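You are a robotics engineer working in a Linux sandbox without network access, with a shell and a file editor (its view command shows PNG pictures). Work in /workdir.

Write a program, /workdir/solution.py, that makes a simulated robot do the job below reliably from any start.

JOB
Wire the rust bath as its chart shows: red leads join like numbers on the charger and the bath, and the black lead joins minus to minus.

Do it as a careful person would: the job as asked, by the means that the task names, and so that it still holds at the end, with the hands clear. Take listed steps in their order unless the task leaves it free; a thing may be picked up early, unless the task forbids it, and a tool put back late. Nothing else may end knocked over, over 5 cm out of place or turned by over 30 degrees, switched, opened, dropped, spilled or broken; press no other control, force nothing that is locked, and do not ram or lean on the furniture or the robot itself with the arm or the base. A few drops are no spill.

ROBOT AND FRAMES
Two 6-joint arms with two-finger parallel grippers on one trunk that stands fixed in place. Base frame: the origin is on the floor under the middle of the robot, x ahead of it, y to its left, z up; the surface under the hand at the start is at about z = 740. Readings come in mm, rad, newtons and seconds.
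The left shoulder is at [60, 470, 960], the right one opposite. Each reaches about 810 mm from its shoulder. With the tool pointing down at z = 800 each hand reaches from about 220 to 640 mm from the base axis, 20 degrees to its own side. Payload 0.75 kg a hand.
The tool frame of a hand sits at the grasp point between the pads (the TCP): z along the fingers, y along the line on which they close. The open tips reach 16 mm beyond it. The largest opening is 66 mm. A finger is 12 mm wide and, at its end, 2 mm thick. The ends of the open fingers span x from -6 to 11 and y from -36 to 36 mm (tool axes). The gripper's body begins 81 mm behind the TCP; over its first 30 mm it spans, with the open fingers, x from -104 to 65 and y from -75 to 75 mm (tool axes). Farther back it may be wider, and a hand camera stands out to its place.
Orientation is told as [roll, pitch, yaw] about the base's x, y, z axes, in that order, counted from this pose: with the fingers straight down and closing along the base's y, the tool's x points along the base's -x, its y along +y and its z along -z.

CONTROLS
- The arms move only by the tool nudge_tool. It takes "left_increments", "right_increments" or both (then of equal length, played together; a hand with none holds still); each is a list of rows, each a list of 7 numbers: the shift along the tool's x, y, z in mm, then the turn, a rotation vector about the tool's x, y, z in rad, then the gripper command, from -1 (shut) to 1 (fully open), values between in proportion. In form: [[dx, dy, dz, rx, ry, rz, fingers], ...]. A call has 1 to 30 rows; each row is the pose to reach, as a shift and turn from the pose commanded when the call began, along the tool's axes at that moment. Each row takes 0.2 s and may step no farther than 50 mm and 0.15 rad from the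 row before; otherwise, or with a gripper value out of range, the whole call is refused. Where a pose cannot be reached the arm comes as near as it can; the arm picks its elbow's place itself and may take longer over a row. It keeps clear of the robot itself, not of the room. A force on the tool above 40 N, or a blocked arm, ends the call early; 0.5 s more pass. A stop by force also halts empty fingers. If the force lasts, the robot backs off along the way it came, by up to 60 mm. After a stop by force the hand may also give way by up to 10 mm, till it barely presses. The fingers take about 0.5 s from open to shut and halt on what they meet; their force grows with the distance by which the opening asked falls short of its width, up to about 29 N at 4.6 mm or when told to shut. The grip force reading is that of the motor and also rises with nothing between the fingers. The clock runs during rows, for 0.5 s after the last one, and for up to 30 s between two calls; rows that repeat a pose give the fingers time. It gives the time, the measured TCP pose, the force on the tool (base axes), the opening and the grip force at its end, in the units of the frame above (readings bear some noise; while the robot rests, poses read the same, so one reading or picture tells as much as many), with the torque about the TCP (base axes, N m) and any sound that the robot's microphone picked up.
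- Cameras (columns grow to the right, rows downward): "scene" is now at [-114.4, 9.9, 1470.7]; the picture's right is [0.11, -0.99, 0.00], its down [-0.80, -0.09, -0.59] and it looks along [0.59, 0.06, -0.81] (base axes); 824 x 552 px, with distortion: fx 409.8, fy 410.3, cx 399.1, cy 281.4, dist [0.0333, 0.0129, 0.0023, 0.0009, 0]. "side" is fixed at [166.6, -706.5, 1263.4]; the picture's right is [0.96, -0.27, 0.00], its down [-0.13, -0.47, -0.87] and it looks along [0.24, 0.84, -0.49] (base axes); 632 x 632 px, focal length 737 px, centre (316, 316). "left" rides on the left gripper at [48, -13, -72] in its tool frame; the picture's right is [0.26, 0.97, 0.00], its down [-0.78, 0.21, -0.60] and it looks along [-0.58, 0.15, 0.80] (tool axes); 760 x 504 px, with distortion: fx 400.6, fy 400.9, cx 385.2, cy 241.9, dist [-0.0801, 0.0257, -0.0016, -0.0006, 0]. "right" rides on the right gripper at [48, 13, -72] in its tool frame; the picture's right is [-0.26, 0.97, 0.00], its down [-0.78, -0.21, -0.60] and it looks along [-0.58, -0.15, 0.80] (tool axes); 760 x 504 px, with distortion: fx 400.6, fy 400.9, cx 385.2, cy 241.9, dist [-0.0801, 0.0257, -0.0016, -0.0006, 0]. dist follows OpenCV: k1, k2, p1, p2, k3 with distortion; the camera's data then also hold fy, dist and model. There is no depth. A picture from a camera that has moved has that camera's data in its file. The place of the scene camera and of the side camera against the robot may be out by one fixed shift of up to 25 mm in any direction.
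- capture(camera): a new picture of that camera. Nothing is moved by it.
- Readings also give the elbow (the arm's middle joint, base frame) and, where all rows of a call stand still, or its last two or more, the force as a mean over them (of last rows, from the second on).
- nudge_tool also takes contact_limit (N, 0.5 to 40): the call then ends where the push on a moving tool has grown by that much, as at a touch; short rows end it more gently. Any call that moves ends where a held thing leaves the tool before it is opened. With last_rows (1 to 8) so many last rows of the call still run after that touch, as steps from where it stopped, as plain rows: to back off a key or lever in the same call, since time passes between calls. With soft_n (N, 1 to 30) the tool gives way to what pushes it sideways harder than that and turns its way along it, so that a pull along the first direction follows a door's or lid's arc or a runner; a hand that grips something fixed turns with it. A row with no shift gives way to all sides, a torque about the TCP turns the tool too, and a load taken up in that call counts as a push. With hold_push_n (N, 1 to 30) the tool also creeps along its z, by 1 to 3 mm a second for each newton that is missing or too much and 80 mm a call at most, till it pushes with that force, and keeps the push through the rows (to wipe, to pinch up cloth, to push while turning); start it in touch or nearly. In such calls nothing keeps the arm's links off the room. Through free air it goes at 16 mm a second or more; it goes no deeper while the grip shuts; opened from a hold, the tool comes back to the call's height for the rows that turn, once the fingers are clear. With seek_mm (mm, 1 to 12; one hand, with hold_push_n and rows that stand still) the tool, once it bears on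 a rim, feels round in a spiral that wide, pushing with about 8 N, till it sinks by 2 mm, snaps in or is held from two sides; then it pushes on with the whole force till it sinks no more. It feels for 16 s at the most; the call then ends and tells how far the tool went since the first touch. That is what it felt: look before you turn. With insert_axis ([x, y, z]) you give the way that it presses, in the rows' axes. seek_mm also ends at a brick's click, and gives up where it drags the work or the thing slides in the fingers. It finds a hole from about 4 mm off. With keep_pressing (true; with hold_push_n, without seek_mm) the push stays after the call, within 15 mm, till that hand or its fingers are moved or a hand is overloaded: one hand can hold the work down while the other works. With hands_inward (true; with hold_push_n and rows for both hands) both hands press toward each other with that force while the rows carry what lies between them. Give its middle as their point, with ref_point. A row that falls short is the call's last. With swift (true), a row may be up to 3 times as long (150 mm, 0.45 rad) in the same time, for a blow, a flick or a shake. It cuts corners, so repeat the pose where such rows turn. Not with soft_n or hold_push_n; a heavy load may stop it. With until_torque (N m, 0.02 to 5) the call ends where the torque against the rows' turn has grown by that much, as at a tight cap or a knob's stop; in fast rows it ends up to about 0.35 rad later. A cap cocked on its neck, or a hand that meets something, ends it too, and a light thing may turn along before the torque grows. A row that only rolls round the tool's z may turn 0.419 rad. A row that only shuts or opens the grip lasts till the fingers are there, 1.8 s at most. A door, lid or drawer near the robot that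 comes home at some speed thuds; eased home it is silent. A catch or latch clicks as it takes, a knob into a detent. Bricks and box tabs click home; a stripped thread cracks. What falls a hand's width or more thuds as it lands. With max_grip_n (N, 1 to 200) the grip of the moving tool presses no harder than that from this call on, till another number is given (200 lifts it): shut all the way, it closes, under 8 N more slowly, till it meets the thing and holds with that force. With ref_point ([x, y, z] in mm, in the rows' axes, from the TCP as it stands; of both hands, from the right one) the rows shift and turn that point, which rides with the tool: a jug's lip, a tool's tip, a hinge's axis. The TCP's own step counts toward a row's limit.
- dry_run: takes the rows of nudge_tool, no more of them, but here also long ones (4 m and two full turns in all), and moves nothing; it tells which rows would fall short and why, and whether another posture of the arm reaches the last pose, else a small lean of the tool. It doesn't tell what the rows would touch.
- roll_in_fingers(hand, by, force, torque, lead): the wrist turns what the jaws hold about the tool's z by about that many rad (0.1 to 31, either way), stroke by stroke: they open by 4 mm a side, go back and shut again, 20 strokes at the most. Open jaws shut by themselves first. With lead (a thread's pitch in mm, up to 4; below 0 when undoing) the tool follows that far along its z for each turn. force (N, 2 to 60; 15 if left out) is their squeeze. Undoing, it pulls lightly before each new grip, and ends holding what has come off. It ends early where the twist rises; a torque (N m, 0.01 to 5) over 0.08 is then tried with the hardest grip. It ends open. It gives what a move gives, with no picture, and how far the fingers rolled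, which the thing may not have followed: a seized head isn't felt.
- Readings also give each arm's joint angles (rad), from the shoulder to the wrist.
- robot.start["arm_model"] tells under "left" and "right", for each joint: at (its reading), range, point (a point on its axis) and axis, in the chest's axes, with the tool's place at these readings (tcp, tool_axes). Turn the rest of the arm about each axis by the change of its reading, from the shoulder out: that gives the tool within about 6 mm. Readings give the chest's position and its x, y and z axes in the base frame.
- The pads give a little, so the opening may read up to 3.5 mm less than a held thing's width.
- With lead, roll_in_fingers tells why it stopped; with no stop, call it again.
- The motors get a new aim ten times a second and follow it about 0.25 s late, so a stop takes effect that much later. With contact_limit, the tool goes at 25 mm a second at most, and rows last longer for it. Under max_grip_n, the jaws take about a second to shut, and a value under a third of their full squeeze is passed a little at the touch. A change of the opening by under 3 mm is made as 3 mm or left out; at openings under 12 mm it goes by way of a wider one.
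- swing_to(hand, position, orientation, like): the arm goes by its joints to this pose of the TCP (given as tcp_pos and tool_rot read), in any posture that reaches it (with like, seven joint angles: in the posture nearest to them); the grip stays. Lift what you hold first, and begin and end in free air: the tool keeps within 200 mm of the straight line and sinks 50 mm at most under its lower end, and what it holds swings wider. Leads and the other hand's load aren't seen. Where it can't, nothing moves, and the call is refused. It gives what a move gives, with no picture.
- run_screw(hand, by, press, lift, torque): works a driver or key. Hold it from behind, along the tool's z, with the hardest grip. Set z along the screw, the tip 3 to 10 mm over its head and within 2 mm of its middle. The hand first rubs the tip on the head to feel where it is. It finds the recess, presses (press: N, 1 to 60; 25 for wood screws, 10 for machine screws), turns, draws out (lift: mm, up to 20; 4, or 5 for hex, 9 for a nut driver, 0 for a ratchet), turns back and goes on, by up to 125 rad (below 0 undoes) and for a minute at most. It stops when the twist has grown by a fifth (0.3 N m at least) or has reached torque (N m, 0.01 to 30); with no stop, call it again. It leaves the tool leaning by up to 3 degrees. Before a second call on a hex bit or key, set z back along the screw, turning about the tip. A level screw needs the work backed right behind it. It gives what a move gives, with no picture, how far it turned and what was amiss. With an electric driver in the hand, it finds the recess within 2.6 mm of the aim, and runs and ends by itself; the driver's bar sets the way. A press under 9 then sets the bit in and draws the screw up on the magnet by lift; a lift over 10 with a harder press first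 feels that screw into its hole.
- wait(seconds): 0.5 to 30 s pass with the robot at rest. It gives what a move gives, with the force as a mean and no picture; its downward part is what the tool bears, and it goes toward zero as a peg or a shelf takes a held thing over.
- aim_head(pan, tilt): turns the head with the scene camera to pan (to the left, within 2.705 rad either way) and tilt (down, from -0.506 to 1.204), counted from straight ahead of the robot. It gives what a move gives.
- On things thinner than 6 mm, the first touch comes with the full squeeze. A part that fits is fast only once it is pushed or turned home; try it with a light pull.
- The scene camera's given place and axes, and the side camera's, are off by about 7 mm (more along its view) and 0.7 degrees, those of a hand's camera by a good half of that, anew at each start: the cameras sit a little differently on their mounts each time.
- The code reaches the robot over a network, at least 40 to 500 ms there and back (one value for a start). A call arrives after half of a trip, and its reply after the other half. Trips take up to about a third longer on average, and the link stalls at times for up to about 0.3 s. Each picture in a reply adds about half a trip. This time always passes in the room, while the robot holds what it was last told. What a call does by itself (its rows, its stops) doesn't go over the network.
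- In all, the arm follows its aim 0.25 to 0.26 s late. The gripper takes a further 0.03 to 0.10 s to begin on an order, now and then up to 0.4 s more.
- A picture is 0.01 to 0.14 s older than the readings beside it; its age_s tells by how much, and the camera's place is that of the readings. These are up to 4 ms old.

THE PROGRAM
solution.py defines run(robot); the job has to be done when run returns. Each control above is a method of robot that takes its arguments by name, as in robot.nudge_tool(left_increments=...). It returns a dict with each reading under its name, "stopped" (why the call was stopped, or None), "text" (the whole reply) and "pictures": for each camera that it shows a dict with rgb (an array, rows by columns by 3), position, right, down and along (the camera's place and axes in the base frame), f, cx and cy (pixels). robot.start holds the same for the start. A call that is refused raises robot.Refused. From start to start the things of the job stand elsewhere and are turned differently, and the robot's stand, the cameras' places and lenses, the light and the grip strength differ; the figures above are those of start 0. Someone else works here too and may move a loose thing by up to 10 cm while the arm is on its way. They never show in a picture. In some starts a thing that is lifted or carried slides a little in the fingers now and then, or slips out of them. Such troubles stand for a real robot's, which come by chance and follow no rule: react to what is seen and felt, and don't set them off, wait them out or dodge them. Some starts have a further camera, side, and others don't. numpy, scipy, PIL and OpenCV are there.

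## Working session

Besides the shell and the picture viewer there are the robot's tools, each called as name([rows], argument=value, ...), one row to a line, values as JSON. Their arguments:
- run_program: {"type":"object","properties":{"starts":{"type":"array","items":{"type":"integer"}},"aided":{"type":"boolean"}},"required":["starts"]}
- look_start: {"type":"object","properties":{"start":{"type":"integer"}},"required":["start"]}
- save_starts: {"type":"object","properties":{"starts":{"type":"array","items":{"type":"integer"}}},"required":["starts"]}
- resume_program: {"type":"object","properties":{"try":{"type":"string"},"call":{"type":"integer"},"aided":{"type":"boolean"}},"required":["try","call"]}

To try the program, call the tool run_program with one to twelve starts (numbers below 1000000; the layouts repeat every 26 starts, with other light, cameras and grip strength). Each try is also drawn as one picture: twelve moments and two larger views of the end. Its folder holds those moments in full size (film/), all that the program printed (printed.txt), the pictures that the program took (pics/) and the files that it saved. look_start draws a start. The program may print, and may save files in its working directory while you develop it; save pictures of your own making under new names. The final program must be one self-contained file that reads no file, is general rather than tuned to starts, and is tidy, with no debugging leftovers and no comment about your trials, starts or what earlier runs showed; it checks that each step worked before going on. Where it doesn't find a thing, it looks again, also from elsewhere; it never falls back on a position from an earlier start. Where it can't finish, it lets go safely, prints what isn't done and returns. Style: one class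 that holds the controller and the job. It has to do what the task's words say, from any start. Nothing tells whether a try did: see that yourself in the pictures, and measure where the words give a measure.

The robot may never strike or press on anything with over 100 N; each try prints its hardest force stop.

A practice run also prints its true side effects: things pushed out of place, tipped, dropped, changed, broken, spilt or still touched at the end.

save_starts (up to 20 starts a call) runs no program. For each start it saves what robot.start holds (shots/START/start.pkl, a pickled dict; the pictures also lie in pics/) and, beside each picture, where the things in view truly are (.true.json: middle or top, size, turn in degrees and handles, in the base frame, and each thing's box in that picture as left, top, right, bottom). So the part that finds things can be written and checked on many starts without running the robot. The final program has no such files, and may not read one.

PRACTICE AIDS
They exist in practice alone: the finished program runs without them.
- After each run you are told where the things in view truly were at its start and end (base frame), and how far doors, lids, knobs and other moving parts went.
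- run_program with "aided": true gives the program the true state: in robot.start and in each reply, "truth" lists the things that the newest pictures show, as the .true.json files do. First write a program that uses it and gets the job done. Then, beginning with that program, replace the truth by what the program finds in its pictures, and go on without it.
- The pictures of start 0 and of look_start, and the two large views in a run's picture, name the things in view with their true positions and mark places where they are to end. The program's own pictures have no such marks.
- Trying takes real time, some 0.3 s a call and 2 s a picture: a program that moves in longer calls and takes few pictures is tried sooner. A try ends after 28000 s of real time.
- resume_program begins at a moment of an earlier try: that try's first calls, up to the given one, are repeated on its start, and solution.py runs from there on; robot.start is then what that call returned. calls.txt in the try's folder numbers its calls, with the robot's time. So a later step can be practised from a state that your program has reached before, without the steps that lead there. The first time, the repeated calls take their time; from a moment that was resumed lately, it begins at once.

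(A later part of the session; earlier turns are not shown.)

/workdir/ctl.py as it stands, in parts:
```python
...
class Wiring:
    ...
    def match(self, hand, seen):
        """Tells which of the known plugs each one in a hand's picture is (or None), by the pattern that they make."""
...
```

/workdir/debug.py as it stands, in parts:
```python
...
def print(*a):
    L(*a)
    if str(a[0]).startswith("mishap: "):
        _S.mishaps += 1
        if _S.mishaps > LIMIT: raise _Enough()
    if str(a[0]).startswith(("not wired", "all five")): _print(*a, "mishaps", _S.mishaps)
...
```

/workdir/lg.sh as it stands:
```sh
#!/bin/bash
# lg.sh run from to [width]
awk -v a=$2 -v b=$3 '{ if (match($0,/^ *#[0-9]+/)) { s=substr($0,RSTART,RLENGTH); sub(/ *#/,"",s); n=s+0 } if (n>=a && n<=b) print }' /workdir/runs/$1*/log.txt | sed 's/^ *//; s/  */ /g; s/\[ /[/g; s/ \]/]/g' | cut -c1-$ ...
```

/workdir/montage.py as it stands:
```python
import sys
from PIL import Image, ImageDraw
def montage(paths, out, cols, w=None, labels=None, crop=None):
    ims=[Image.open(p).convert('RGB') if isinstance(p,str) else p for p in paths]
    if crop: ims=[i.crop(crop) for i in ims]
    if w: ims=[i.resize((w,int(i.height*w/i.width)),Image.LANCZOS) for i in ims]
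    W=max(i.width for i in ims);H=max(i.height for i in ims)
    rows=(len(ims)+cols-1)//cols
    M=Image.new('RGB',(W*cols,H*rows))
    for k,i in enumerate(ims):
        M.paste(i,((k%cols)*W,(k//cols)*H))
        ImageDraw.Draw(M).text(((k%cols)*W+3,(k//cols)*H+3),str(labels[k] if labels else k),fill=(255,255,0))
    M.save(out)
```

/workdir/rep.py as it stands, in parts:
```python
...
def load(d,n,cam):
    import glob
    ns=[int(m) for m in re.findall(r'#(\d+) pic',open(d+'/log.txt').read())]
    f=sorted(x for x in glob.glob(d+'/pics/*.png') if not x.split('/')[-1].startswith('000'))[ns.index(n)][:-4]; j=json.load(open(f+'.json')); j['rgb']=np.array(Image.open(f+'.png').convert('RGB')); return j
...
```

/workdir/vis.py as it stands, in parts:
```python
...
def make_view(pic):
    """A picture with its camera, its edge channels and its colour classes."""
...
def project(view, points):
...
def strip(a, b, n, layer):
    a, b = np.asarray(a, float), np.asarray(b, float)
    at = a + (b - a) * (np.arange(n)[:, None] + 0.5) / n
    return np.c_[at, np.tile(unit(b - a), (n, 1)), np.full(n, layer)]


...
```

```bash
cd /workdir && cat > tr.py <<'E'
import sys,glob,re
# per trim: list of gauges and grips
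for d in sorted(glob.glob('runs/'+sys.argv[1]+'*')):
    print('==',d); on=False; o=''; pre=''; held=''; true=''; z='';F=''
    L=[l.rstrip('\n') for l in open(d+'/log.txt')]
    for i,l in enumerate(L):
        t=l.strip()
        m=re.match(r'#(\d+) pic \w+ true \[(.*?)\] tilt (\d+)',t)
        if m: n=m.group(1); true='z%s t%s'%(m.group(2).split(',')[-1].strip()[1:3],m.group(3))
        m=re.match(r'#(\d+) t\d+ .*-> \[(.*?)\] F \[(.*?)\] w ([\d.]+)',t)
        if m:
            z=m.group(2).split()[-1][1:]; F=m.group(3).split()[-1]
            if on and "max_grip_n': 200" in t and float(m.group(4))>17: o+=' OPEN'
        m=re.match(r'held True ([\d.]+) ([\d.]+) \[(.*?)\] slant ([\d.-]+)',t)
        if m:
            p=m.group(3).split(); held='(%s,%s)%d'%(p[0],p[2],float(m.group(4)))+('?' if float(m.group(2))<.5 else '')
            if on: o+=' | h%s %s %s'%(z,true,held)
        if t=='trim': on=True; o='#%s %s'%(n,held); continue
        if on and (t.startswith('insert') or t.startswith('!!')):
            print(o,'OK' if t.startswith('insert') else t[:22]); on=False
E
python3 tr.py 030 | cut -c1-260 | head -90
```

```text
== runs/030_start0
#19 (1.1,12.4)51 OK
#87 (3.2,9.7)89 | h54.9 z52 t108 (4.4,9.8)66 OPEN !! the plug slipped ou
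#127 (5.,8.5)101 | h55.1 z53 t113 (6.6,9.9)71 OPEN | h59.8 z53 t111 (12.1,6.1)80? !! the plug does not s
#191 (5.1,10.6)74 | h55.1 z53 t111 (5.2,10.3)73 OPEN | h58.8 z53 t111 (10.,19.2)70 OPEN | h63.4 z53 t112 (7.,24.5)68 !! the plug slipped ou
#252 (3.4,4.4)108? | h55.5 z54 t116 (4.8,7.5)74 OPEN !! the plug slipped ou
#291 (4.5,9.8)72 | h55.6 z53 t112 (4.8,8.8)69? OPEN | h57.7 z50 t100 (4.3,14.1)58 | h13.5 z06 t100 (4.1,15.2)61 | h56.2 z48 t91 (4.9,13.7)51 | h09.1 z00 t91 (4.8,13.9)52 OK
#400 (5.6,9.8)89 | h54.9 z53 t112 (6.4,10.6)72 OPEN | h60.5 z52 t109 (10.1,23.1)48? OPEN | h61.9 z51 t104 (3.9,18.4)68 | h20. z10 t105 (3.7,19.)69 | h59.6 z48 t94 (4.1,18.6)55 | h16. z05 t94 (3.7,19.6)56 OK
#515 (3.9,9.9)88 | h54.6 z52 t110 (5.1,9.6)67 OPEN | h58.1 z51 t103 (4.3,16.2)61 OPEN | h60. z47 t90 (0.4,20.3)46 | h19.2 z07 t90 (-0.,21.1)47 OK
#613 (4.2,11.7)91 | h54.9 z51 t104 (6.3,12.3)65 OPEN | h54.6 z47 t90 (8.4,18.4)48 OPEN | h57.8 z51 t103 (7.,15.2)66 | h17.2 z11 t104 (6.8,15.8)67 | h55.1 z49 t96 (7.5,15.)57 | h12.6 z07 t97 (7.3,15.8)57 | h55.5 z49 t96 (7.8,14.2)56 | h12. z06 t97 (7.3,15.8)57 
#724 (4.4,8.6)117? | h55.6 z58 t124 (14.4,11.1)81 OPEN !! the plug slipped ou
== runs/030_start1
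#19 (3.9,9.4)89 | h52.6 z52 t110 (4.9,10.3)68 OPEN !! the plug slipped ou
#56 (5.4,12.5)73 | h52.4 z52 t107 (6.3,11.9)67 OPEN !! the plug slipped ou
#94 (3.6,8.8)67 | h52.8 z53 t109 (3.9,9.1)65 OPEN | h54.6 z47 t90 (1.3,15.5)48 | h07.9 z01 t90 (1.2,15.5)49 OK
#174 (3.,12.1)88 | h52.5 z51 t102 (4.6,11.)62 OPEN | h55.7 z52 t107 (9.6,24.3)31? !! the plug does not s
#225 (5.4,6.8)102 | h52.5 z55 t118 (6.7,7.3)75 OPEN !! the plug slipped ou
#266 (5.3,9.3)65 | h52.2 z53 t110 (5.4,9.1)65 OPEN | h51.9 z47 t90 (10.8,20.4)48 OPEN !! the plug slipped ou
#317 (3.3,8.6)70 | h54.2 z54 t109 (4.,7.9)65? OPEN | h52.4 z48 t94 (4.4,13.6)52 | h10.9 z08 t95 (4.3,14.)53 OK
#400 (3.2,11.6)88 | h52.3 z51 t105 (4.8,11.1)65 OPEN | h51.9 z48 t92 (12.7,21.7)47 OPEN | h55.3 z52 t104 (9.7,16.1)69 | h14.2 z11 t106 (9.5,16.7)69 | h53.3 z51 t104 (9.9,15.4)64 OPEN !! the plug slipped ou
#475 (1.3,10.4)104 | h52.3 z52 t106 (3.4,8.6)66 OPEN | h51.7 z53 t111 (9.7,13.9)70 OPEN | h51.4 z51 t103 (6.9,12.7)58 | h03.2 z03 t103 (7.3,12.1)59 | h52.2 z50 t99 (6.7,13.2)59 | h08.5 z07 t99 (6.3,14.6)60 | h52. z50 t98 (6.8,12.9)58 | h03.9 z03 t99 (6.3,14.5)
== runs/030_start12
#21 (3.9,8.4)89 | h56.6 z52 t108 (4.6,9.4)70 OPEN !! the plug slipped ou
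#59 (5.7,7.4)105 | h56.3 z53 t112 (7.,9.7)73? OPEN !! the plug slipped ou
#98 (6.2,8.9)71 | h55.6 z52 t106 (6.4,8.8)68 OPEN | h55.3 z50 t100 (10.4,15.3)55 OPEN | h55.3 z47 t90 (9.2,18.9)47 | h06.9 z00 t91 (9.5,17.8)46 | h56.8 z47 t90 (9.9,18.9)52 OPEN | h58. z52 t108 (7.,12.3)68? OPEN | h58.6 z47 t90 (4.1,16.7)47 | h10.6 z01 t92 (4.
#220 (4.6,12.2)90 | h56.1 z50 t102 (7.1,11.6)63 OPEN | h56.1 z49 t97 (12.2,17.8)53? OPEN | h57.1 z50 t100 (11.8,17.4)59 | h14.1 z10 t128 (11.2,16.8)87? | h60.1 z53 t111 (11.6,18.)72? OPEN !! the plug slipped ou
#292 (3.,8.5)104 | h56.7 z52 t109 (4.9,8.5)71 OPEN | h56.4 z47 t90 (4.2,11.8)49 | h07.9 z00 t92 (4.,13.1)50 OK
#388 (3.5,10.3)89 | h56.2 z51 t103 (4.9,9.7)64 OPEN | h55.9 z47 t90 (8.4,15.6)49 OPEN | h56.3 z50 t99 (7.4,12.5)61 | h10.5 z03 t124 (4.9,14.7)86 | h58.3 z51 t103 (6.2,14.3)64 OPEN | h63.8 z51 t102 (5.,21.7)37? !! the plug does not s
#480 (3.8,8.9)65 | h56.8 z51 t101 (3.8,8.6)62 OPEN | h56.6 z47 t90 (1.8,11.2)49 | h08.6 z01 t92 (1.8,11.4)50 OK
#561 (3.,12.1)51 OK
#628 (2.6,11.1)90 | h56.5 z49 t98 (4.4,10.3)59 OPEN | h58.3 z49 t95 (6.5,15.9)55 | h14. z06 t97 (6.4,16.3)55 OK
#727 (0.8,9.8)88 | h54.2 z51 t105 (1.9,8.8)66 OPEN | h54.8 z47 t90 (2.7,14.6)49 | h08.1 z02 t92 (2.4,15.1)49 OK
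#825 (2.4,10.2)89 | h54.7 z52 t106 (3.5,9.9)68 OPEN | h58.5 z47 t90 (2.4,19.1)49 | h13.2 z03 t92 (2.2,19.3)50 OK
== runs/030_start20
#20 (0.4,11.5)49 OK
#82 (3.5,13.)87 | h51.3 z50 t99 (5.1,12.4)59 OPEN !! the plug slipped ou
#124 (4.4,8.8)99 | h50.5 z53 t112 (5.6,10.)72 OPEN !! the plug slipped ou
#166 (4.1,9.9)70 | h50.6 z52 t109 (4.2,9.5)69 OPEN | h53.1 z51 t103 (8.2,18.2)61 OPEN | h56. z52 t109 (3.2,17.4)65 | h12.8 z10 t110 (3.,18.3)66 | h52.7 z47 t90 (4.5,16.5)49 | h07.7 z03 t92 (4.,17.9)50 OK
== runs/030_start3
#22 (1.6,11.5)94 | h62.5 z49 t96 (3.3,10.3)62 OPEN | h63.2 z47 t90 (12.7,19.9)54 OPEN | h62.8 z49 t95 (13.7,18.8)58 | h22.1 z08 t96 (13.6,19.2)58 | h62.6 z48 t92 (13.6,19.1)58 OPEN | h62.7 z47 t90 (5.7,13.5)54 | h20.5 z05 t90 (5.4,14.3)54 OK
#178 (1.2,9.5)92 | h61.9 z51 t102 (2.8,9.1)65 OPEN | h66. z52 t108 (10.,20.3)64? !! the plug does not s
#237 (1.3,10.1)62 | h62.7 z49 t95 (1.4,9.9)61 OPEN | h66. z47 t90 (17.8,11.3)28? !! the plug does not s
#301 (0.6,11.4)57 OK
#356 (1.7,11.6)93 | h62.5 z49 t97 (3.2,10.4)63 OPEN | h64. z47 t90 (10.,17.6)54 OPEN | h65.3 z50 t98 (12.7,20.3)48? | h25.6 z10 t99 (12.8,19.7)53 | h62.1 z50 t99 (14.2,17.2)64 OPEN | h64.4 z50 t98 (4.2,14.)63 OPEN | h66.7 z47 t90 (3.6,18.8)51 | h24.8 z06 t91 (
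#477 (2.,16.7)93 | h62.5 z47 t90 (7.5,15.2)56 | h18.1 z04 t91 (7.3,15.7)57 | h62.1 z47 t90 (7.5,15.1)56 | h17.2 z03 t91 (7.3,15.8)57 | h62.6 z48 t90 (7.5,15.)56 | h19. z05 t90 (7.4,15.2)56 OK
#592 (1.,11.6)56 OK
== runs/030_start6
#29 (2.3,12.)55 OK
#147 (-0.2,12.3)93 | h60.4 z49 t95 (1.6,10.4)59 OPEN | h61.4 z47 t90 (10.8,20.1)53 OPEN | h61.6 z47 t90 (7.4,17.7)25? !! the plug does not s
#219 (1.8,12.3)55 OK
#289 (1.4,12.3)54 OK
#349 (0.5,11.8)54 OK
#406 (0.4,10.9)92 | h56.6 z50 t100 (2.,9.4)63 OPEN | h58.2 z47 t90 (2.9,14.6)51 | h14.1 z04 t91 (2.6,15.3)52 OK
== runs/030_start7
#24 (0.1,12.8)54 OK
#108 (0.5,10.2)107? | h58. z52 t109 (6.5,10.4)66 OPEN | h57.8 z57 t116 (8.3,5.4)49? !! the plug does not s
#174 (6.6,6.)110 | h57. z55 t116 (9.1,9.6)74 OPEN | h59.5 z47 t90 (1.8,14.)52 | h16.9 z06 t92 (0.9,16.7)52 OK
== runs/030_start9
#21 (2.2,9.3)90 | h57.5 z51 t105 (3.2,8.8)68 OPEN !! the plug slipped ou
#55 (2.1,8.4)64 | h57.4 z50 t101 (2.,8.7)64 OPEN !! the plug slipped ou
#91 (1.3,10.1)59 | h57.7 z49 t95 (1.5,9.5)58 | h10. z01 t96 (1.4,9.8)59 | h57.9 z49 t95 (1.4,9.6)58 | h11.2 z02 t96 (1.2,10.5)59 | h57.4 z49 t95 (1.4,9.9)58 | h11. z03 t96 (1.1,10.6)59 OK
#198 (1.8,13.8)92 | h57.8 z48 t91 (4.2,12.7)54 | h11.9 z02 t92 (4.2,12.6)54 OK
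#271 (2.3,11.3)91 | h57.6 z50 t100 (3.8,10.6)63 OPEN !! the plug slipped ou
#310 (1.3,9.)100 | h57.4 z52 t107 (2.5,8.)70 OPEN !! the plug slipped ou
#348 (5.,8.4)72 | h59.6 z56 t111 (5.2,8.2)70? OPEN | h57.9 z47 t90 (4.1,16.)50 | h13.2 z04 t92 (4.1,16.)51 OK
#426 (0.9,12.4)54 OK
#482 (0.8,12.)54 OK
#548 (5.3,10.7)89 | h53.2 z53 t112 (6.1,11.4)70 OPEN | h54.4 z47 t90 (3.6,17.)48 | h07.9 z02 t91 (3.3,18.6)48 OK
#632 (3.,11.1)88 | h53.1 z52 t107 (5.2,9.7)66 OPEN | h53.1 z47 t90 (7.7,17.6)50 OPEN | h53.6 z50 t101 (7.1,13.3)64 | h06.6 z04 t102 (6.4,15.6)63 | h53.7 z51 t102 (6.5,14.1)62 OPEN | h56.2 z50 t92 (5.8,18.4)52 OPEN | h53.5 z48 t92 (7.8,18.3)52 | h04.9 z00 t93 (
```

```bash
cd /workdir && for r in 20 6 3 12; do grep "= stands" runs/030_start$r/log.txt | sed 's/loose.*//; s/ *= stands//' | uniq | tail -7; echo; done; python3 - <<'E'
from montage import *
import glob,pickle,cv2
ims=[]
for r,n in ((20,316),(6,468),(3,647),(12,918)):
    s=pickle.load(open(f'runs/030_start{r}/s{n:04d}.pkl','rb')); rgb=cv2.imdecode(s['pic']['rgb'],1)
    from lib import *
    v=make_view(dict(s['pic'],rgb=rgb)); c=project(v,(s['devices'][0][0]+s['devices'][1][0])/2-[50,0,20]).astype(int)
    ims.append(cv2.resize(rgb[c[1]-60:c[1]+80,c[0]-130:c[0]+130],None,fx=3,fy=3,interpolation=cv2.INTER_CUBIC))
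cv2.imwrite('v/a.png',np.vstack([np.hstack(ims[:2]),np.hstack(ims[2:])])[...,::-1])
E
```

```text
  
 cminus:0.57 
 cminus:0.55 
 cminus:0.59 
 cminus:0.22 c4:1.00 
 c4:1.00 

  
 cminus:0.83 
 cminus:0.82 
 cminus:0.88 c4:1.00 
 cminus:0.92 c4:1.00 c3:1.00 
 cminus:0.88 c4:1.00 c3:1.00 c2:1.00 
 c4:1.00 c3:1.00 c2:1.00 c1:1.00 

 cminus:0.38 
 cminus:0.20 c4:0.94 
 cminus:0.22 c4:0.96 c3:0.98 
 cminus:0.20 c4:0.92 c3:0.98 c2:0.99 
 c4:1.00 c3:1.00 c2:1.00 c1:0.99 
 c4:1.00 c3:1.00 c2:1.00 c1:0.98 
 c4:1.00 c3:1.00 c2:1.00 c1:0.99 

 cminus:0.27 c4:0.93 
 cminus:0.70 c4:0.92 c3:0.98 
 cminus:0.75 c4:0.90 c3:0.96 c2:1.00 
 cminus:0.81 c4:0.97 c3:0.99 c2:1.00 c1:0.98 
 cminus:0.69 c4:0.91 c3:0.98 c2:1.00 c1:1.00 b1:1.00 
 c4:0.96 c3:0.97 c2:1.00 c1:0.99 b1:1.00 
 c4:0.97 c3:0.98 c2:1.00 c1:0.99 b1:1.00 
```

View /workdir/v/a.png

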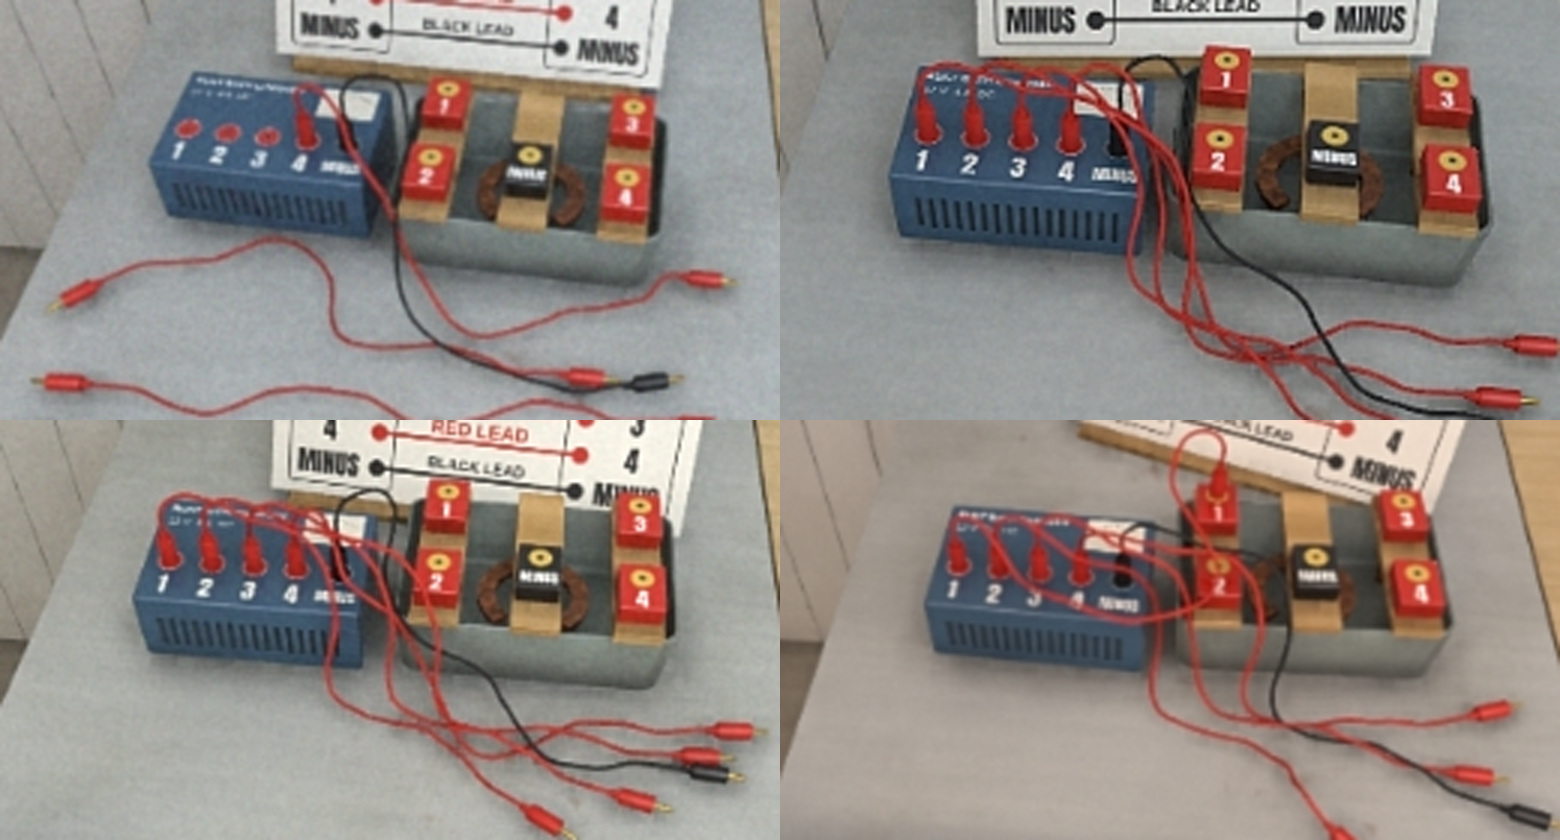

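```bash
cd /workdir && ./lg.sh 030_start9 729 800 175 | grep -v "^held False\|^sight\|^= \|^lower" | awk 'NR>8' | sed 's/ {.max.*//' | head -110
```

```text
dev bath [552.8 -74.1 844.] [0.5 2.2 -0.2] d [-12.1 9. -2.5] score 0.77 [14, 14, 30, 30, 30]
#733 t922 r 3 m[474.5 -6.5 928.2] -> [477.5 -5.9 934.] F [-0. 0. 1.] w 13.7 
#734 pic right true [482.0, 3.0, 918.0] tilt 14 yaw -145.0
held True 0.72 0.56 [2.7 -0.6 18.8] slant 58.5
dev bath [559.4 -81.1 847.] [-1.2 -0.3 -1.4] d [1. -6. -1.] score 0.75 [4, 30, 29, 8, 30]
#735 t924 r 3 m[490. -3.4 901.7] -> [490.6 -5. 900.3] F [0. 1. 2.] w 13.7 
#736 pic right true [497.0, 7.0, 887.0] tilt 1 yaw -146.0
held True 0.67 0.52 [3.5 -0.5 18.8] slant 53.8
dev bath [561.7 -83.2 845.7] [-0.8 -0.3 -1.5] d [1.1 -5.9 0.7] score 0.60 [0, 27, 24, 0, 29]
#737 t925 r 3 c[512.5 -3.8 896.7] -> [511.5 -3.9 894.6] F [-4. -5. 0.] w 13.5 
#738 t926 r 2 c[512.5 -3.8 891.2] -> [513.5 -2.6 892.1] F [-4. -6. 0.] w 13.5 
#739 t927 r 2 c[512.5 -3.8 888.7] -> [513.2 -3.3 889.7] F [1. 1. 1.] w 13.5 
#740 t928 r 2 c[512.5 -3.8 886.2] -> [512.5 -4.1 886.2] F [1. 0. 1.] w 13.5 
#741 t930 r 2 c[512.5 -3.8 883.7] -> [512.6 -4.1 886.1] F [1. 2. 3.] w 13.5 
#742 t931 r 3 c[512.6 -4.1 886.1] F3 -> [512.7 -3.9 885.9] F [0. 1. 8.] w 13.5 
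sound bath 2
#743 pic right true [519.0, 8.0, 873.0] tilt 1 yaw -147.0
held True 0.66 0.61 [3.4 -0.2 17.6] slant 54.4
dev bath [563.3 -81. 843.4] [0.2 0.1 0.] d [-0.1 -0.5 -0.7] score 0.49 [0, 3, 21, 0, 28]
#744 t932 r 4 c[512.7 -3.9 895.] -> [512.6 -5.6 886.2] F [-1. -0. -2.] w 13.5 
#745 t934 r 3 c[514.3 2.9 895.] -> [514.4 3.7 903.3] F [-3. -5. 0.] w 13.5 
#746 t935 r 2 c[514.3 2.9 895.] -> [515.1 3. 896.8] F [-4. -4. 1.] w 13.5 
#747 t936 r 2 c[514.3 2.9 892.] -> [514.4 3.7 892.5] F [0. 2. 2.] w 13.5 
#748 t937 r 2 c[514.3 2.9 889.5] -> [513.8 2.9 889.6] F [1. 1. 0.] w 13.5 
#749 t938 r 2 c[514.3 2.9 887.] -> [514.6 2.4 886.6] F [-3. -5. 1.] w 13.5 
#750 t939 r 2 c[514.3 2.9 884.5] -> [514.9 2.1 885.7] F [-1. -0. 3.] w 13.5 
#751 t940 r 2 c[514.3 2.9 882.] -> [515.1 2.9 884.8] F [-1. 1. 3.] w 13.5 
press 885.96
#752 t941 r 4 c[515.1 2.9 884.8] F5 -> [514.2 3.1 880.5] F [1. 2. 6.] w 13.5 
#753 t943 r 4 c[515.1 3.5 880.5] F5 -> [513.5 4.5 877.7] F [-2. -4. 6.] w 13.5 
#754 t945 r 8 c[515.1 2.3 877.7] F5 -> [515.2 2.8 876.8] F [5. 7. 4.] w 13.5 
#755 t948 r 10 c[515.1 3.5 876.8] F7 -> [513.7 4.7 875.3] F [-4. -4. 10.] w 13.5 
#756 t950 r 8 c[515.1 2.3 875.3] F7 -> [515.2 2.7 875.9] F [2. 5. 8.] w 13.5 
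#757 t952 r 10 c[515.1 3.5 875.9] F10 -> [513.6 4.6 874.4] F [-3. -4. 13.] w 13.5 
#758 t955 r 8 c[515.1 2.3 874.5] F10 -> [515.3 2.5 875.3] F [3. 6. 10.] w 13.5 
#759 t957 r 9 c[515.1 3.5 875.3] F12 -> [514.3 4.6 873.7] F [-4. -4. 15.] w 13.5 
#760 t959 r 8 c[515.1 2.3 873.7] F12 -> [515.4 2.3 874.5] F [5. 6. 11.] w 13.5 
#761 t962 r 9 c[515.1 3.5 874.5] F15 -> [513.9 4.5 873.2] F [-2. -1. 17.] w 13.5 
#762 t964 r 7 c[515.1 2.3 873.2] F17 -> [515.1 2.3 874.1] F [8. 10. 14.] w 13.5 
#763 t966 r 9 c[515.1 3.5 874.1] F20 -> [514.1 4.3 872.5] F [2. 0. 20.] w 13.5 
#764 t969 r 8 c[515.1 2.3 872.5] F20 -> [514.9 2.5 873.] F [9. 10. 16.] w 13.5 
#765 t971 r 10 c[515.1 3.5 873.] F22 -> [513.8 4.4 871.3] F [1. -1. 22.] w 13.5 
#766 t974 r 8 c[515.1 2.3 871.4] F22 -> [514.5 2.6 870.3] F [7. 10. 20.] w 13.7 
#767 t976 r 10 c[515.1 3.5 870.2] F25 -> [512.8 4.5 866.1] F [-2. -1. 23.] w 13.5 
#768 t978 r 6 c[515.1 2.3 866.1] F25 -> [513.6 2.6 864.6] F [6. 9. 23.] w 13.5 
#769 t980 r 9 c[515.1 3.5 864.5] F25 -> [512.6 4.4 863.] F [-2. -2. 24.] w 13.5 
#770 t983 r 8 c[515.1 2.3 863.] F25 -> [513.7 2.5 863.5] F [6. 10. 24.] w 13.5 
#771 t984 r 5 c[513.7 2.5 863.5] -> [513.5 2.7 863.6] F [-5. -5. 4.] w 13.5 
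regrip 5.00
#772 t986 r 3 -> [513.3 2.8 863.9] F [-1. -2. 2.] w 21.6
#773 t988 r 3 c[513.3 2.8 868.9] -> [514.8 2.2 865.4] F [-0. -1. -2.] w 21.4 
#774 t989 r 2 c[513.3 2.8 868.9] -> [512.8 1.7 865.] F [1. 2. -2.] w 21.4 
#775 t990 r 2 c[513.3 2.8 868.9] -> [513.2 2.4 866.1] F [-1. -1. -2.] w 21.4 
#776 t991 r 2 c[513.3 2.8 868.9] -> [512.4 4.6 869.6] F [2. 1. -1.] w 21.4 
#777 t992 r 2 c[513.3 2.8 868.9] -> [514.2 3.1 871.] F [2. 0. -2.] w 21.4 
#778 t993 r 2 c[513.3 2.8 868.9] -> [513.1 1.8 868.5] F [2. 6. -2.] w 21.6 
#779 t995 r 3 -> [512.7 2. 868.5] F [2. 3. -0.] w 13.3
press 879.50
#780 t996 r 6 c[512.7 1.4 868.5] F5 -> [512.7 1. 869.3] F [8. 9. 0.] w 13.3 
#781 t999 r 10 c[512.7 2.6 869.3] F7 -> [511.1 2.9 868.5] F [0. -1. 3.] w 13.3 
#782 t1001 r 7 c[512.7 1.4 868.5] F10 -> [512.4 1. 869.4] F [8. 11. 4.] w 13.3 
#783 t1004 r 9 c[512.7 2.6 869.4] F12 -> [510.8 2.7 868.5] F [2. 1. 9.] w 13.3 
#784 t1006 r 7 c[512.7 1.4 868.5] F15 -> [512.1 0.8 869.2] F [6. 9. 9.] w 13.3 
#785 t1008 r 8 c[512.7 2.6 869.2] F17 -> [510.9 2.8 868.] F [1. 2. 14.] w 13.3 
#786 t1010 r 7 c[512.7 1.4 868.] F20 -> [511.9 0.8 868.9] F [12. 14. 12.] w 13.3 
#787 t1013 r 9 c[512.7 2.6 868.8] F22 -> [510.9 2.7 867.6] F [2. 0. 16.] w 13.3 
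#788 t1015 r 7 c[512.7 1.4 867.6] F25 -> [511.5 1. 868.1] F [9. 12. 17.] w 13.3 
#789 t1016 r 5 c[511.5 1. 868.1] -> [511.4 0.9 868.1] F [3. 5. -0.] w 13.3 
regrip 0.40
#790 t1018 r 3 -> [512.2 0.6 869.1] F [-1. 0. 0.] w 22.3
#791 t1019 r 2 c[512.2 0.6 869.5] -> [511.9 0. 868.6] F [-1. -1. -1.] w 22.5 
#792 t1021 r 3 -> [511. 0.7 868.8] F [-1. 1. -0.] w 13.7
press 879.80
#793 t1022 r 4 c[511.1 0.1 868.8] F5 -> [511.4 0.3 869.3] F [1. 4. 3.] w 13.7 
#794 t1025 r 10 c[510.9 1.3 869.3] F7 -> [510. 2.3 868.6] F [1. -1. 3.] w 13.7 
#795 t1027 r 7 c[511.1 0.1 868.6] F10 -> [511.5 0.3 869.5] F [5. 7. 5.] w 13.7 
#796 t1029 r 8 c[510.9 1.3 869.5] F12 -> [510. 2.2 868.4] F [-0. -1. 9.] w 13.5 
#797 t1031 r 7 c[511.1 0.1 868.4] F15 -> [511.1 -0.3 869.4] F [9. 10. 9.] w 13.5 
#798 t1034 r 9 c[510.9 1.3 869.4] F17 -> [509.9 1.7 868.3] F [1. 1. 15.] w 13.5 
#799 t1035 r 6 c[511.1 0.1 868.3] F20 -> [505.7 0. 862.1] F [2. 6. 13.] w 2.3 
!! the plug slipped out of the fingers
!! the plug slipped out of the fingers
!! the plug slipped out of the fingers
mishap: the plug slipped out of the fingers
recover
#800 t1037 r 3 c[511.1 0.1 868.3] F20 -> [508.6 -3.8 860.5] F [1. 3. 12.] w 30.4
survey
```

```bash
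cd /workdir && ls runs/030_start9/o7[3-9]*.jpg runs/030_start9/o80*.jpg runs/030_start12/o8[5-9]*.jpg runs/030_start7/o19[7-9]*.jpg runs/030_start7/o2[01]*.jpg | sed 's/.*start//' | tr '\n' ' '
```

```text
12/o852.jpg 12/o855.jpg 12/o859.jpg 12/o861.jpg 12/o880.jpg 12/o892.jpg 7/o197.jpg 7/o200.jpg 7/o212.jpg 7/o215.jpg 7/o219.jpg 9/o732.jpg 9/o734.jpg 9/o736.jpg 9/o743.jpg 9/o803.jpg 9/o807.jpg 
```

```bash
cd /workdir && python3 - <<'E'
from montage import *
f=['9/o734','9/o736','9/o743','9/o807','12/o855','12/o859','12/o880','12/o892','7/o197','7/o200','7/o215','7/o219']
montage(['runs/030_start%s.jpg'%a for a in f],'v/a.png',4,crop=(130,0,630,380),labels=f,w=420)
E
./lg.sh 030_start12 859 893 175 | grep -v "^sight\|^= \|^lower" | sed 's/ {.max.*//' | grep -v "F1 ->"; ./lg.sh 030_start7 196 219 175 | grep -v "^#.* c\[" | grep -v "^dev\|^= stands"
```

```text
#859 pic right true [450.0, -52.0, 917.0] tilt 15 yaw -179.0
held False 0.52 0.50 [4. -0.3 16.5] slant 50.9
held True 0.55 0.35 [7.5 -0.2 10.3] slant 42.7
dev bath [528.8 -116.2 851.4] [-0.3 0.3 0.4] d [-0.7 3.5 -0.9] score 0.76 [10, 28, 29, 30, 30]
#860 t1309 r 3 m[456.3 -41.1 908.4] -> [457. -41.5 908.3] F [2. 1. 2.] w 13.7 
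#861 pic right true [470.0, -48.0, 888.0] tilt 2 yaw -179.0
held False 0.64 0.71 [3.8 -0.4 16.4] slant 50.9
dev bath [527.2 -114.3 850.8] [-0. 0.2 0.1] d [-1.5 2. -0.5] score 0.66 [4, 24, 25, 7, 29]
#862 t1312 r 3 c[474.8 -38. 903.8] -> [475. -39.7 901.5] F [-3. -4. 0.] w 13.7 
#863 t1313 r 2 c[474.8 -38. 898.3] -> [474.5 -36.3 898.2] F [-2. -4. 0.] w 13.7 
#864 t1314 r 2 c[474.8 -38. 895.8] -> [475.4 -37.6 897.1] F [0. 1. 1.] w 13.7 
#865 t1315 r 2 c[474.8 -38. 893.3] -> [475.6 -38.7 894.7] F [-0. 1. 1.] w 13.7 
#866 t1317 r 2 c[474.8 -38. 890.8] -> [475.6 -38.2 893.4] F [0. 0. 3.] w 13.7 
#867 t1318 r 2 c[474.8 -38. 888.3] -> [475.7 -37.9 893.3] F [-1. -0. 6.] w 13.7 
#868 t1319 r 2 c[475.7 -37.9 893.3] F3 -> [475.8 -37.9 893.3] F [-4. -3. 5.] w 13.7 
sweep bath 2 0.03
#879 t1338 r 3 c[469.5 -40. 892.7] F3 -> [469.6 -40.1 892.6] F [1. 4. 5.] w 13.7 
sound bath 2
#880 pic right true [482.0, -47.0, 873.0] tilt 8 yaw -179.0
held False 0.53 0.28 [3.9 -0. 16.5] slant 50.9
held True 0.71 0.55 [3.1 -0.3 18.2] slant 55.9
dev bath [527.3 -115.7 850.5] [-0.1 0. 0.2] d [-0. -1.3 -0.6] score 0.47 [3, 5, 23, 0, 25]
#881 t1340 r 3 c[469.6 -40.1 901.] -> [469.9 -40.6 899.7] F [3. 5. -2.] w 13.7 
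#882 t1342 r 2 c[475.7 -32.4 901.] -> [475.6 -34.6 902.5] F [-4. -5. 0.] w 13.7 
#883 t1343 r 2 c[475.7 -32.4 898.] -> [475. -30.7 898.] F [-2. -6. 1.] w 13.7 
#884 t1344 r 2 c[475.7 -32.4 895.5] -> [476.4 -33. 895.7] F [-0. 0. 2.] w 13.7 
#885 t1346 r 2 c[475.7 -32.4 893.] -> [476.6 -32.3 893.5] F [0. 2. 2.] w 13.7 
#886 t1347 r 2 c[475.7 -32.4 890.5] -> [476.7 -32.6 892.] F [-0. 1. 2.] w 13.7 
#887 t1348 r 2 c[475.7 -32.4 888.] -> [476.7 -32.5 891.9] F [-1. 1. 5.] w 13.7 
press 892.02
#888 t1350 r 3 c[476.7 -32.5 891.9] F5 -> [476.7 -32.3 891.8] F [-1. 2. 8.] w 13.7 
#889 t1351 r 3 c[476.8 -32.3 891.8] F7 -> [476.9 -31.9 891.8] F [0. -1. 11.] w 13.7 
#890 t1352 r 2 c[477. -32. 891.8] F10 -> [476.9 -31.9 891.8] F [-1. -2. 11.] w 13.7 
#891 t1354 r 3 c[476.9 -31.9 891.8] -> [477.1 -31.9 891.9] F [-2. -2. 4.] w 13.7 
sound bath 2
#892 pic right true [491.0, -39.0, 873.0] tilt 3 yaw -178.0
held False 0.35 0.24 [4. 0.4 13.6] slant 55.9
held True 0.55 0.29 [2.8 -0.4 16.8] slant 57.4
!! the plug does not sit well in the fingers
!! the plug does not sit well in the fingers
!! the plug does not sit well in the fingers
!! the plug does not sit well in the fingers
mishap: the plug does not sit well in the fingers
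recover
put_back
#893 t1357 r 8 c[477.2 -32.5 895.9] F-2 -> [478.4 -31.4 894.3] F [3. 6. -2.] w 13.7 
#196 t273 l 3 m[328.7 273.3 829.5] -> [327.5 274.3 816.9] F [2. -3. -3.] w 13.7 
#197 pic left true [315.0, 284.0, 806.0] tilt 92 yaw 33.0
held False 0.70 0.82 [1.8 0.1 14.] slant 52.1
held True 0.89 0.76 [0.9 0.6 16.7] slant 52.2
insert charger 4
approach charger 4 0.20
#198 t277 l 15 m[435.5 184.9 938.8] -> [433.5 190.9 931.4] F [-0. 3. -8.] w 14.1 
sight left charger 4 110
#200 pic left true [469.0, 185.0, 936.0] tilt 167 yaw 119.0
held False 0.07 0.05 [1. 0.5 16.8] slant 52.2
held True 0.18 0.08 [8.5 0.2 18.1] slant 28.6
!! the plug does not sit well in the fingers
!! the plug does not sit well in the fingers
!! the plug does not sit well in the fingers
!! the plug does not sit well in the fingers
mishap: the plug does not sit well in the fingers
recover
put_back
lay [362.5 195. 747.5] [-0.3 0.9 0.] 28
#201 t282 l 16 m[334.8 217. 930.] -> [345.3 210.3 941.9] F [2. -2. 0.] w 13.7 
#202 t284 l 4 m[363. 177.7 822.7] -> [353.3 183. 820.9] F [-4. 3. -0.] w 13.7 
lower left [356.8 196.7 752.7] R[-72. 0. 39.] 28
= 27.34
#208 t292 l 3 -> [356.5 193.8 780.1] F [-2. 1. -1.] w 29.6 {'max_grip_n': 200.0} 
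survey
#210 t296 l 4 m[358.1 196.1 950.] -> [356.2 199.3 953.] F [-1. 1. -2.] w 29.6 
#211 t299 l 13 m[300. 430. 1030.] -> [303.1 427.3 1033.1] F [3. -0. 1.] w 65.7 
#212 pic scene 
plugs R[348 -199 747]96/98 R[318 -182 747]93/98 R[472 -99 747]88/96 R[414 -196 747]88/94 R[307 346 747]85/93 K[386 -202 747]72/98 R[410 333 747]80/92 R[347 328 747]81/91 K[595
plugs K[551 132 827]37/65
advance charger 4
choose_plug charger 4
= plugR[362. 195.]
search [362.5 195. 747.5] <function Wiring.advance.<locals>.<lambda> at 0x7f4be266fe20>
#213 t303 l 8 m[366.9 194.2 980.] -> [365.4 201.6 980.4] F [-3. 3. -2.] w 65.7 
#215 pic left true [324.0, 205.0, 755.0] tilt 115 yaw 101.0
plugs R[346 355 747]90/98 R[412 358 746]89/97 R[330 218 744]67/98
plugs K[546 140 826]34/55
#216 t307 l 8 m[300. 430. 1030.] -> [303.8 428.9 1025.8] F [3. -1. 1.] w 65.7 
take left plugR[338. 206.] True
#217 t310 l 7 m[310.9 238.6 905.4] -> [306.4 245. 909.7] F [-3. 2. -0.] w 65.7 
#218 t311 l 3 m[332.9 218.2 845.4] -> [333. 216.2 843.5] F [-3. 2. 1.] w 65.7 
spot left plugR[338. 206.]
#219 pic left true [324.0, 205.0, 755.0] tilt 115 yaw 101.0
plugs R[306 369 748]57/81 R[347 350 746]51/81 R[329 211 750]81/62
!! the plug is not where it was
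!! the plug is not where it was
!! the plug is not where it was
mishap: the plug is not where it was
recover
survey
```

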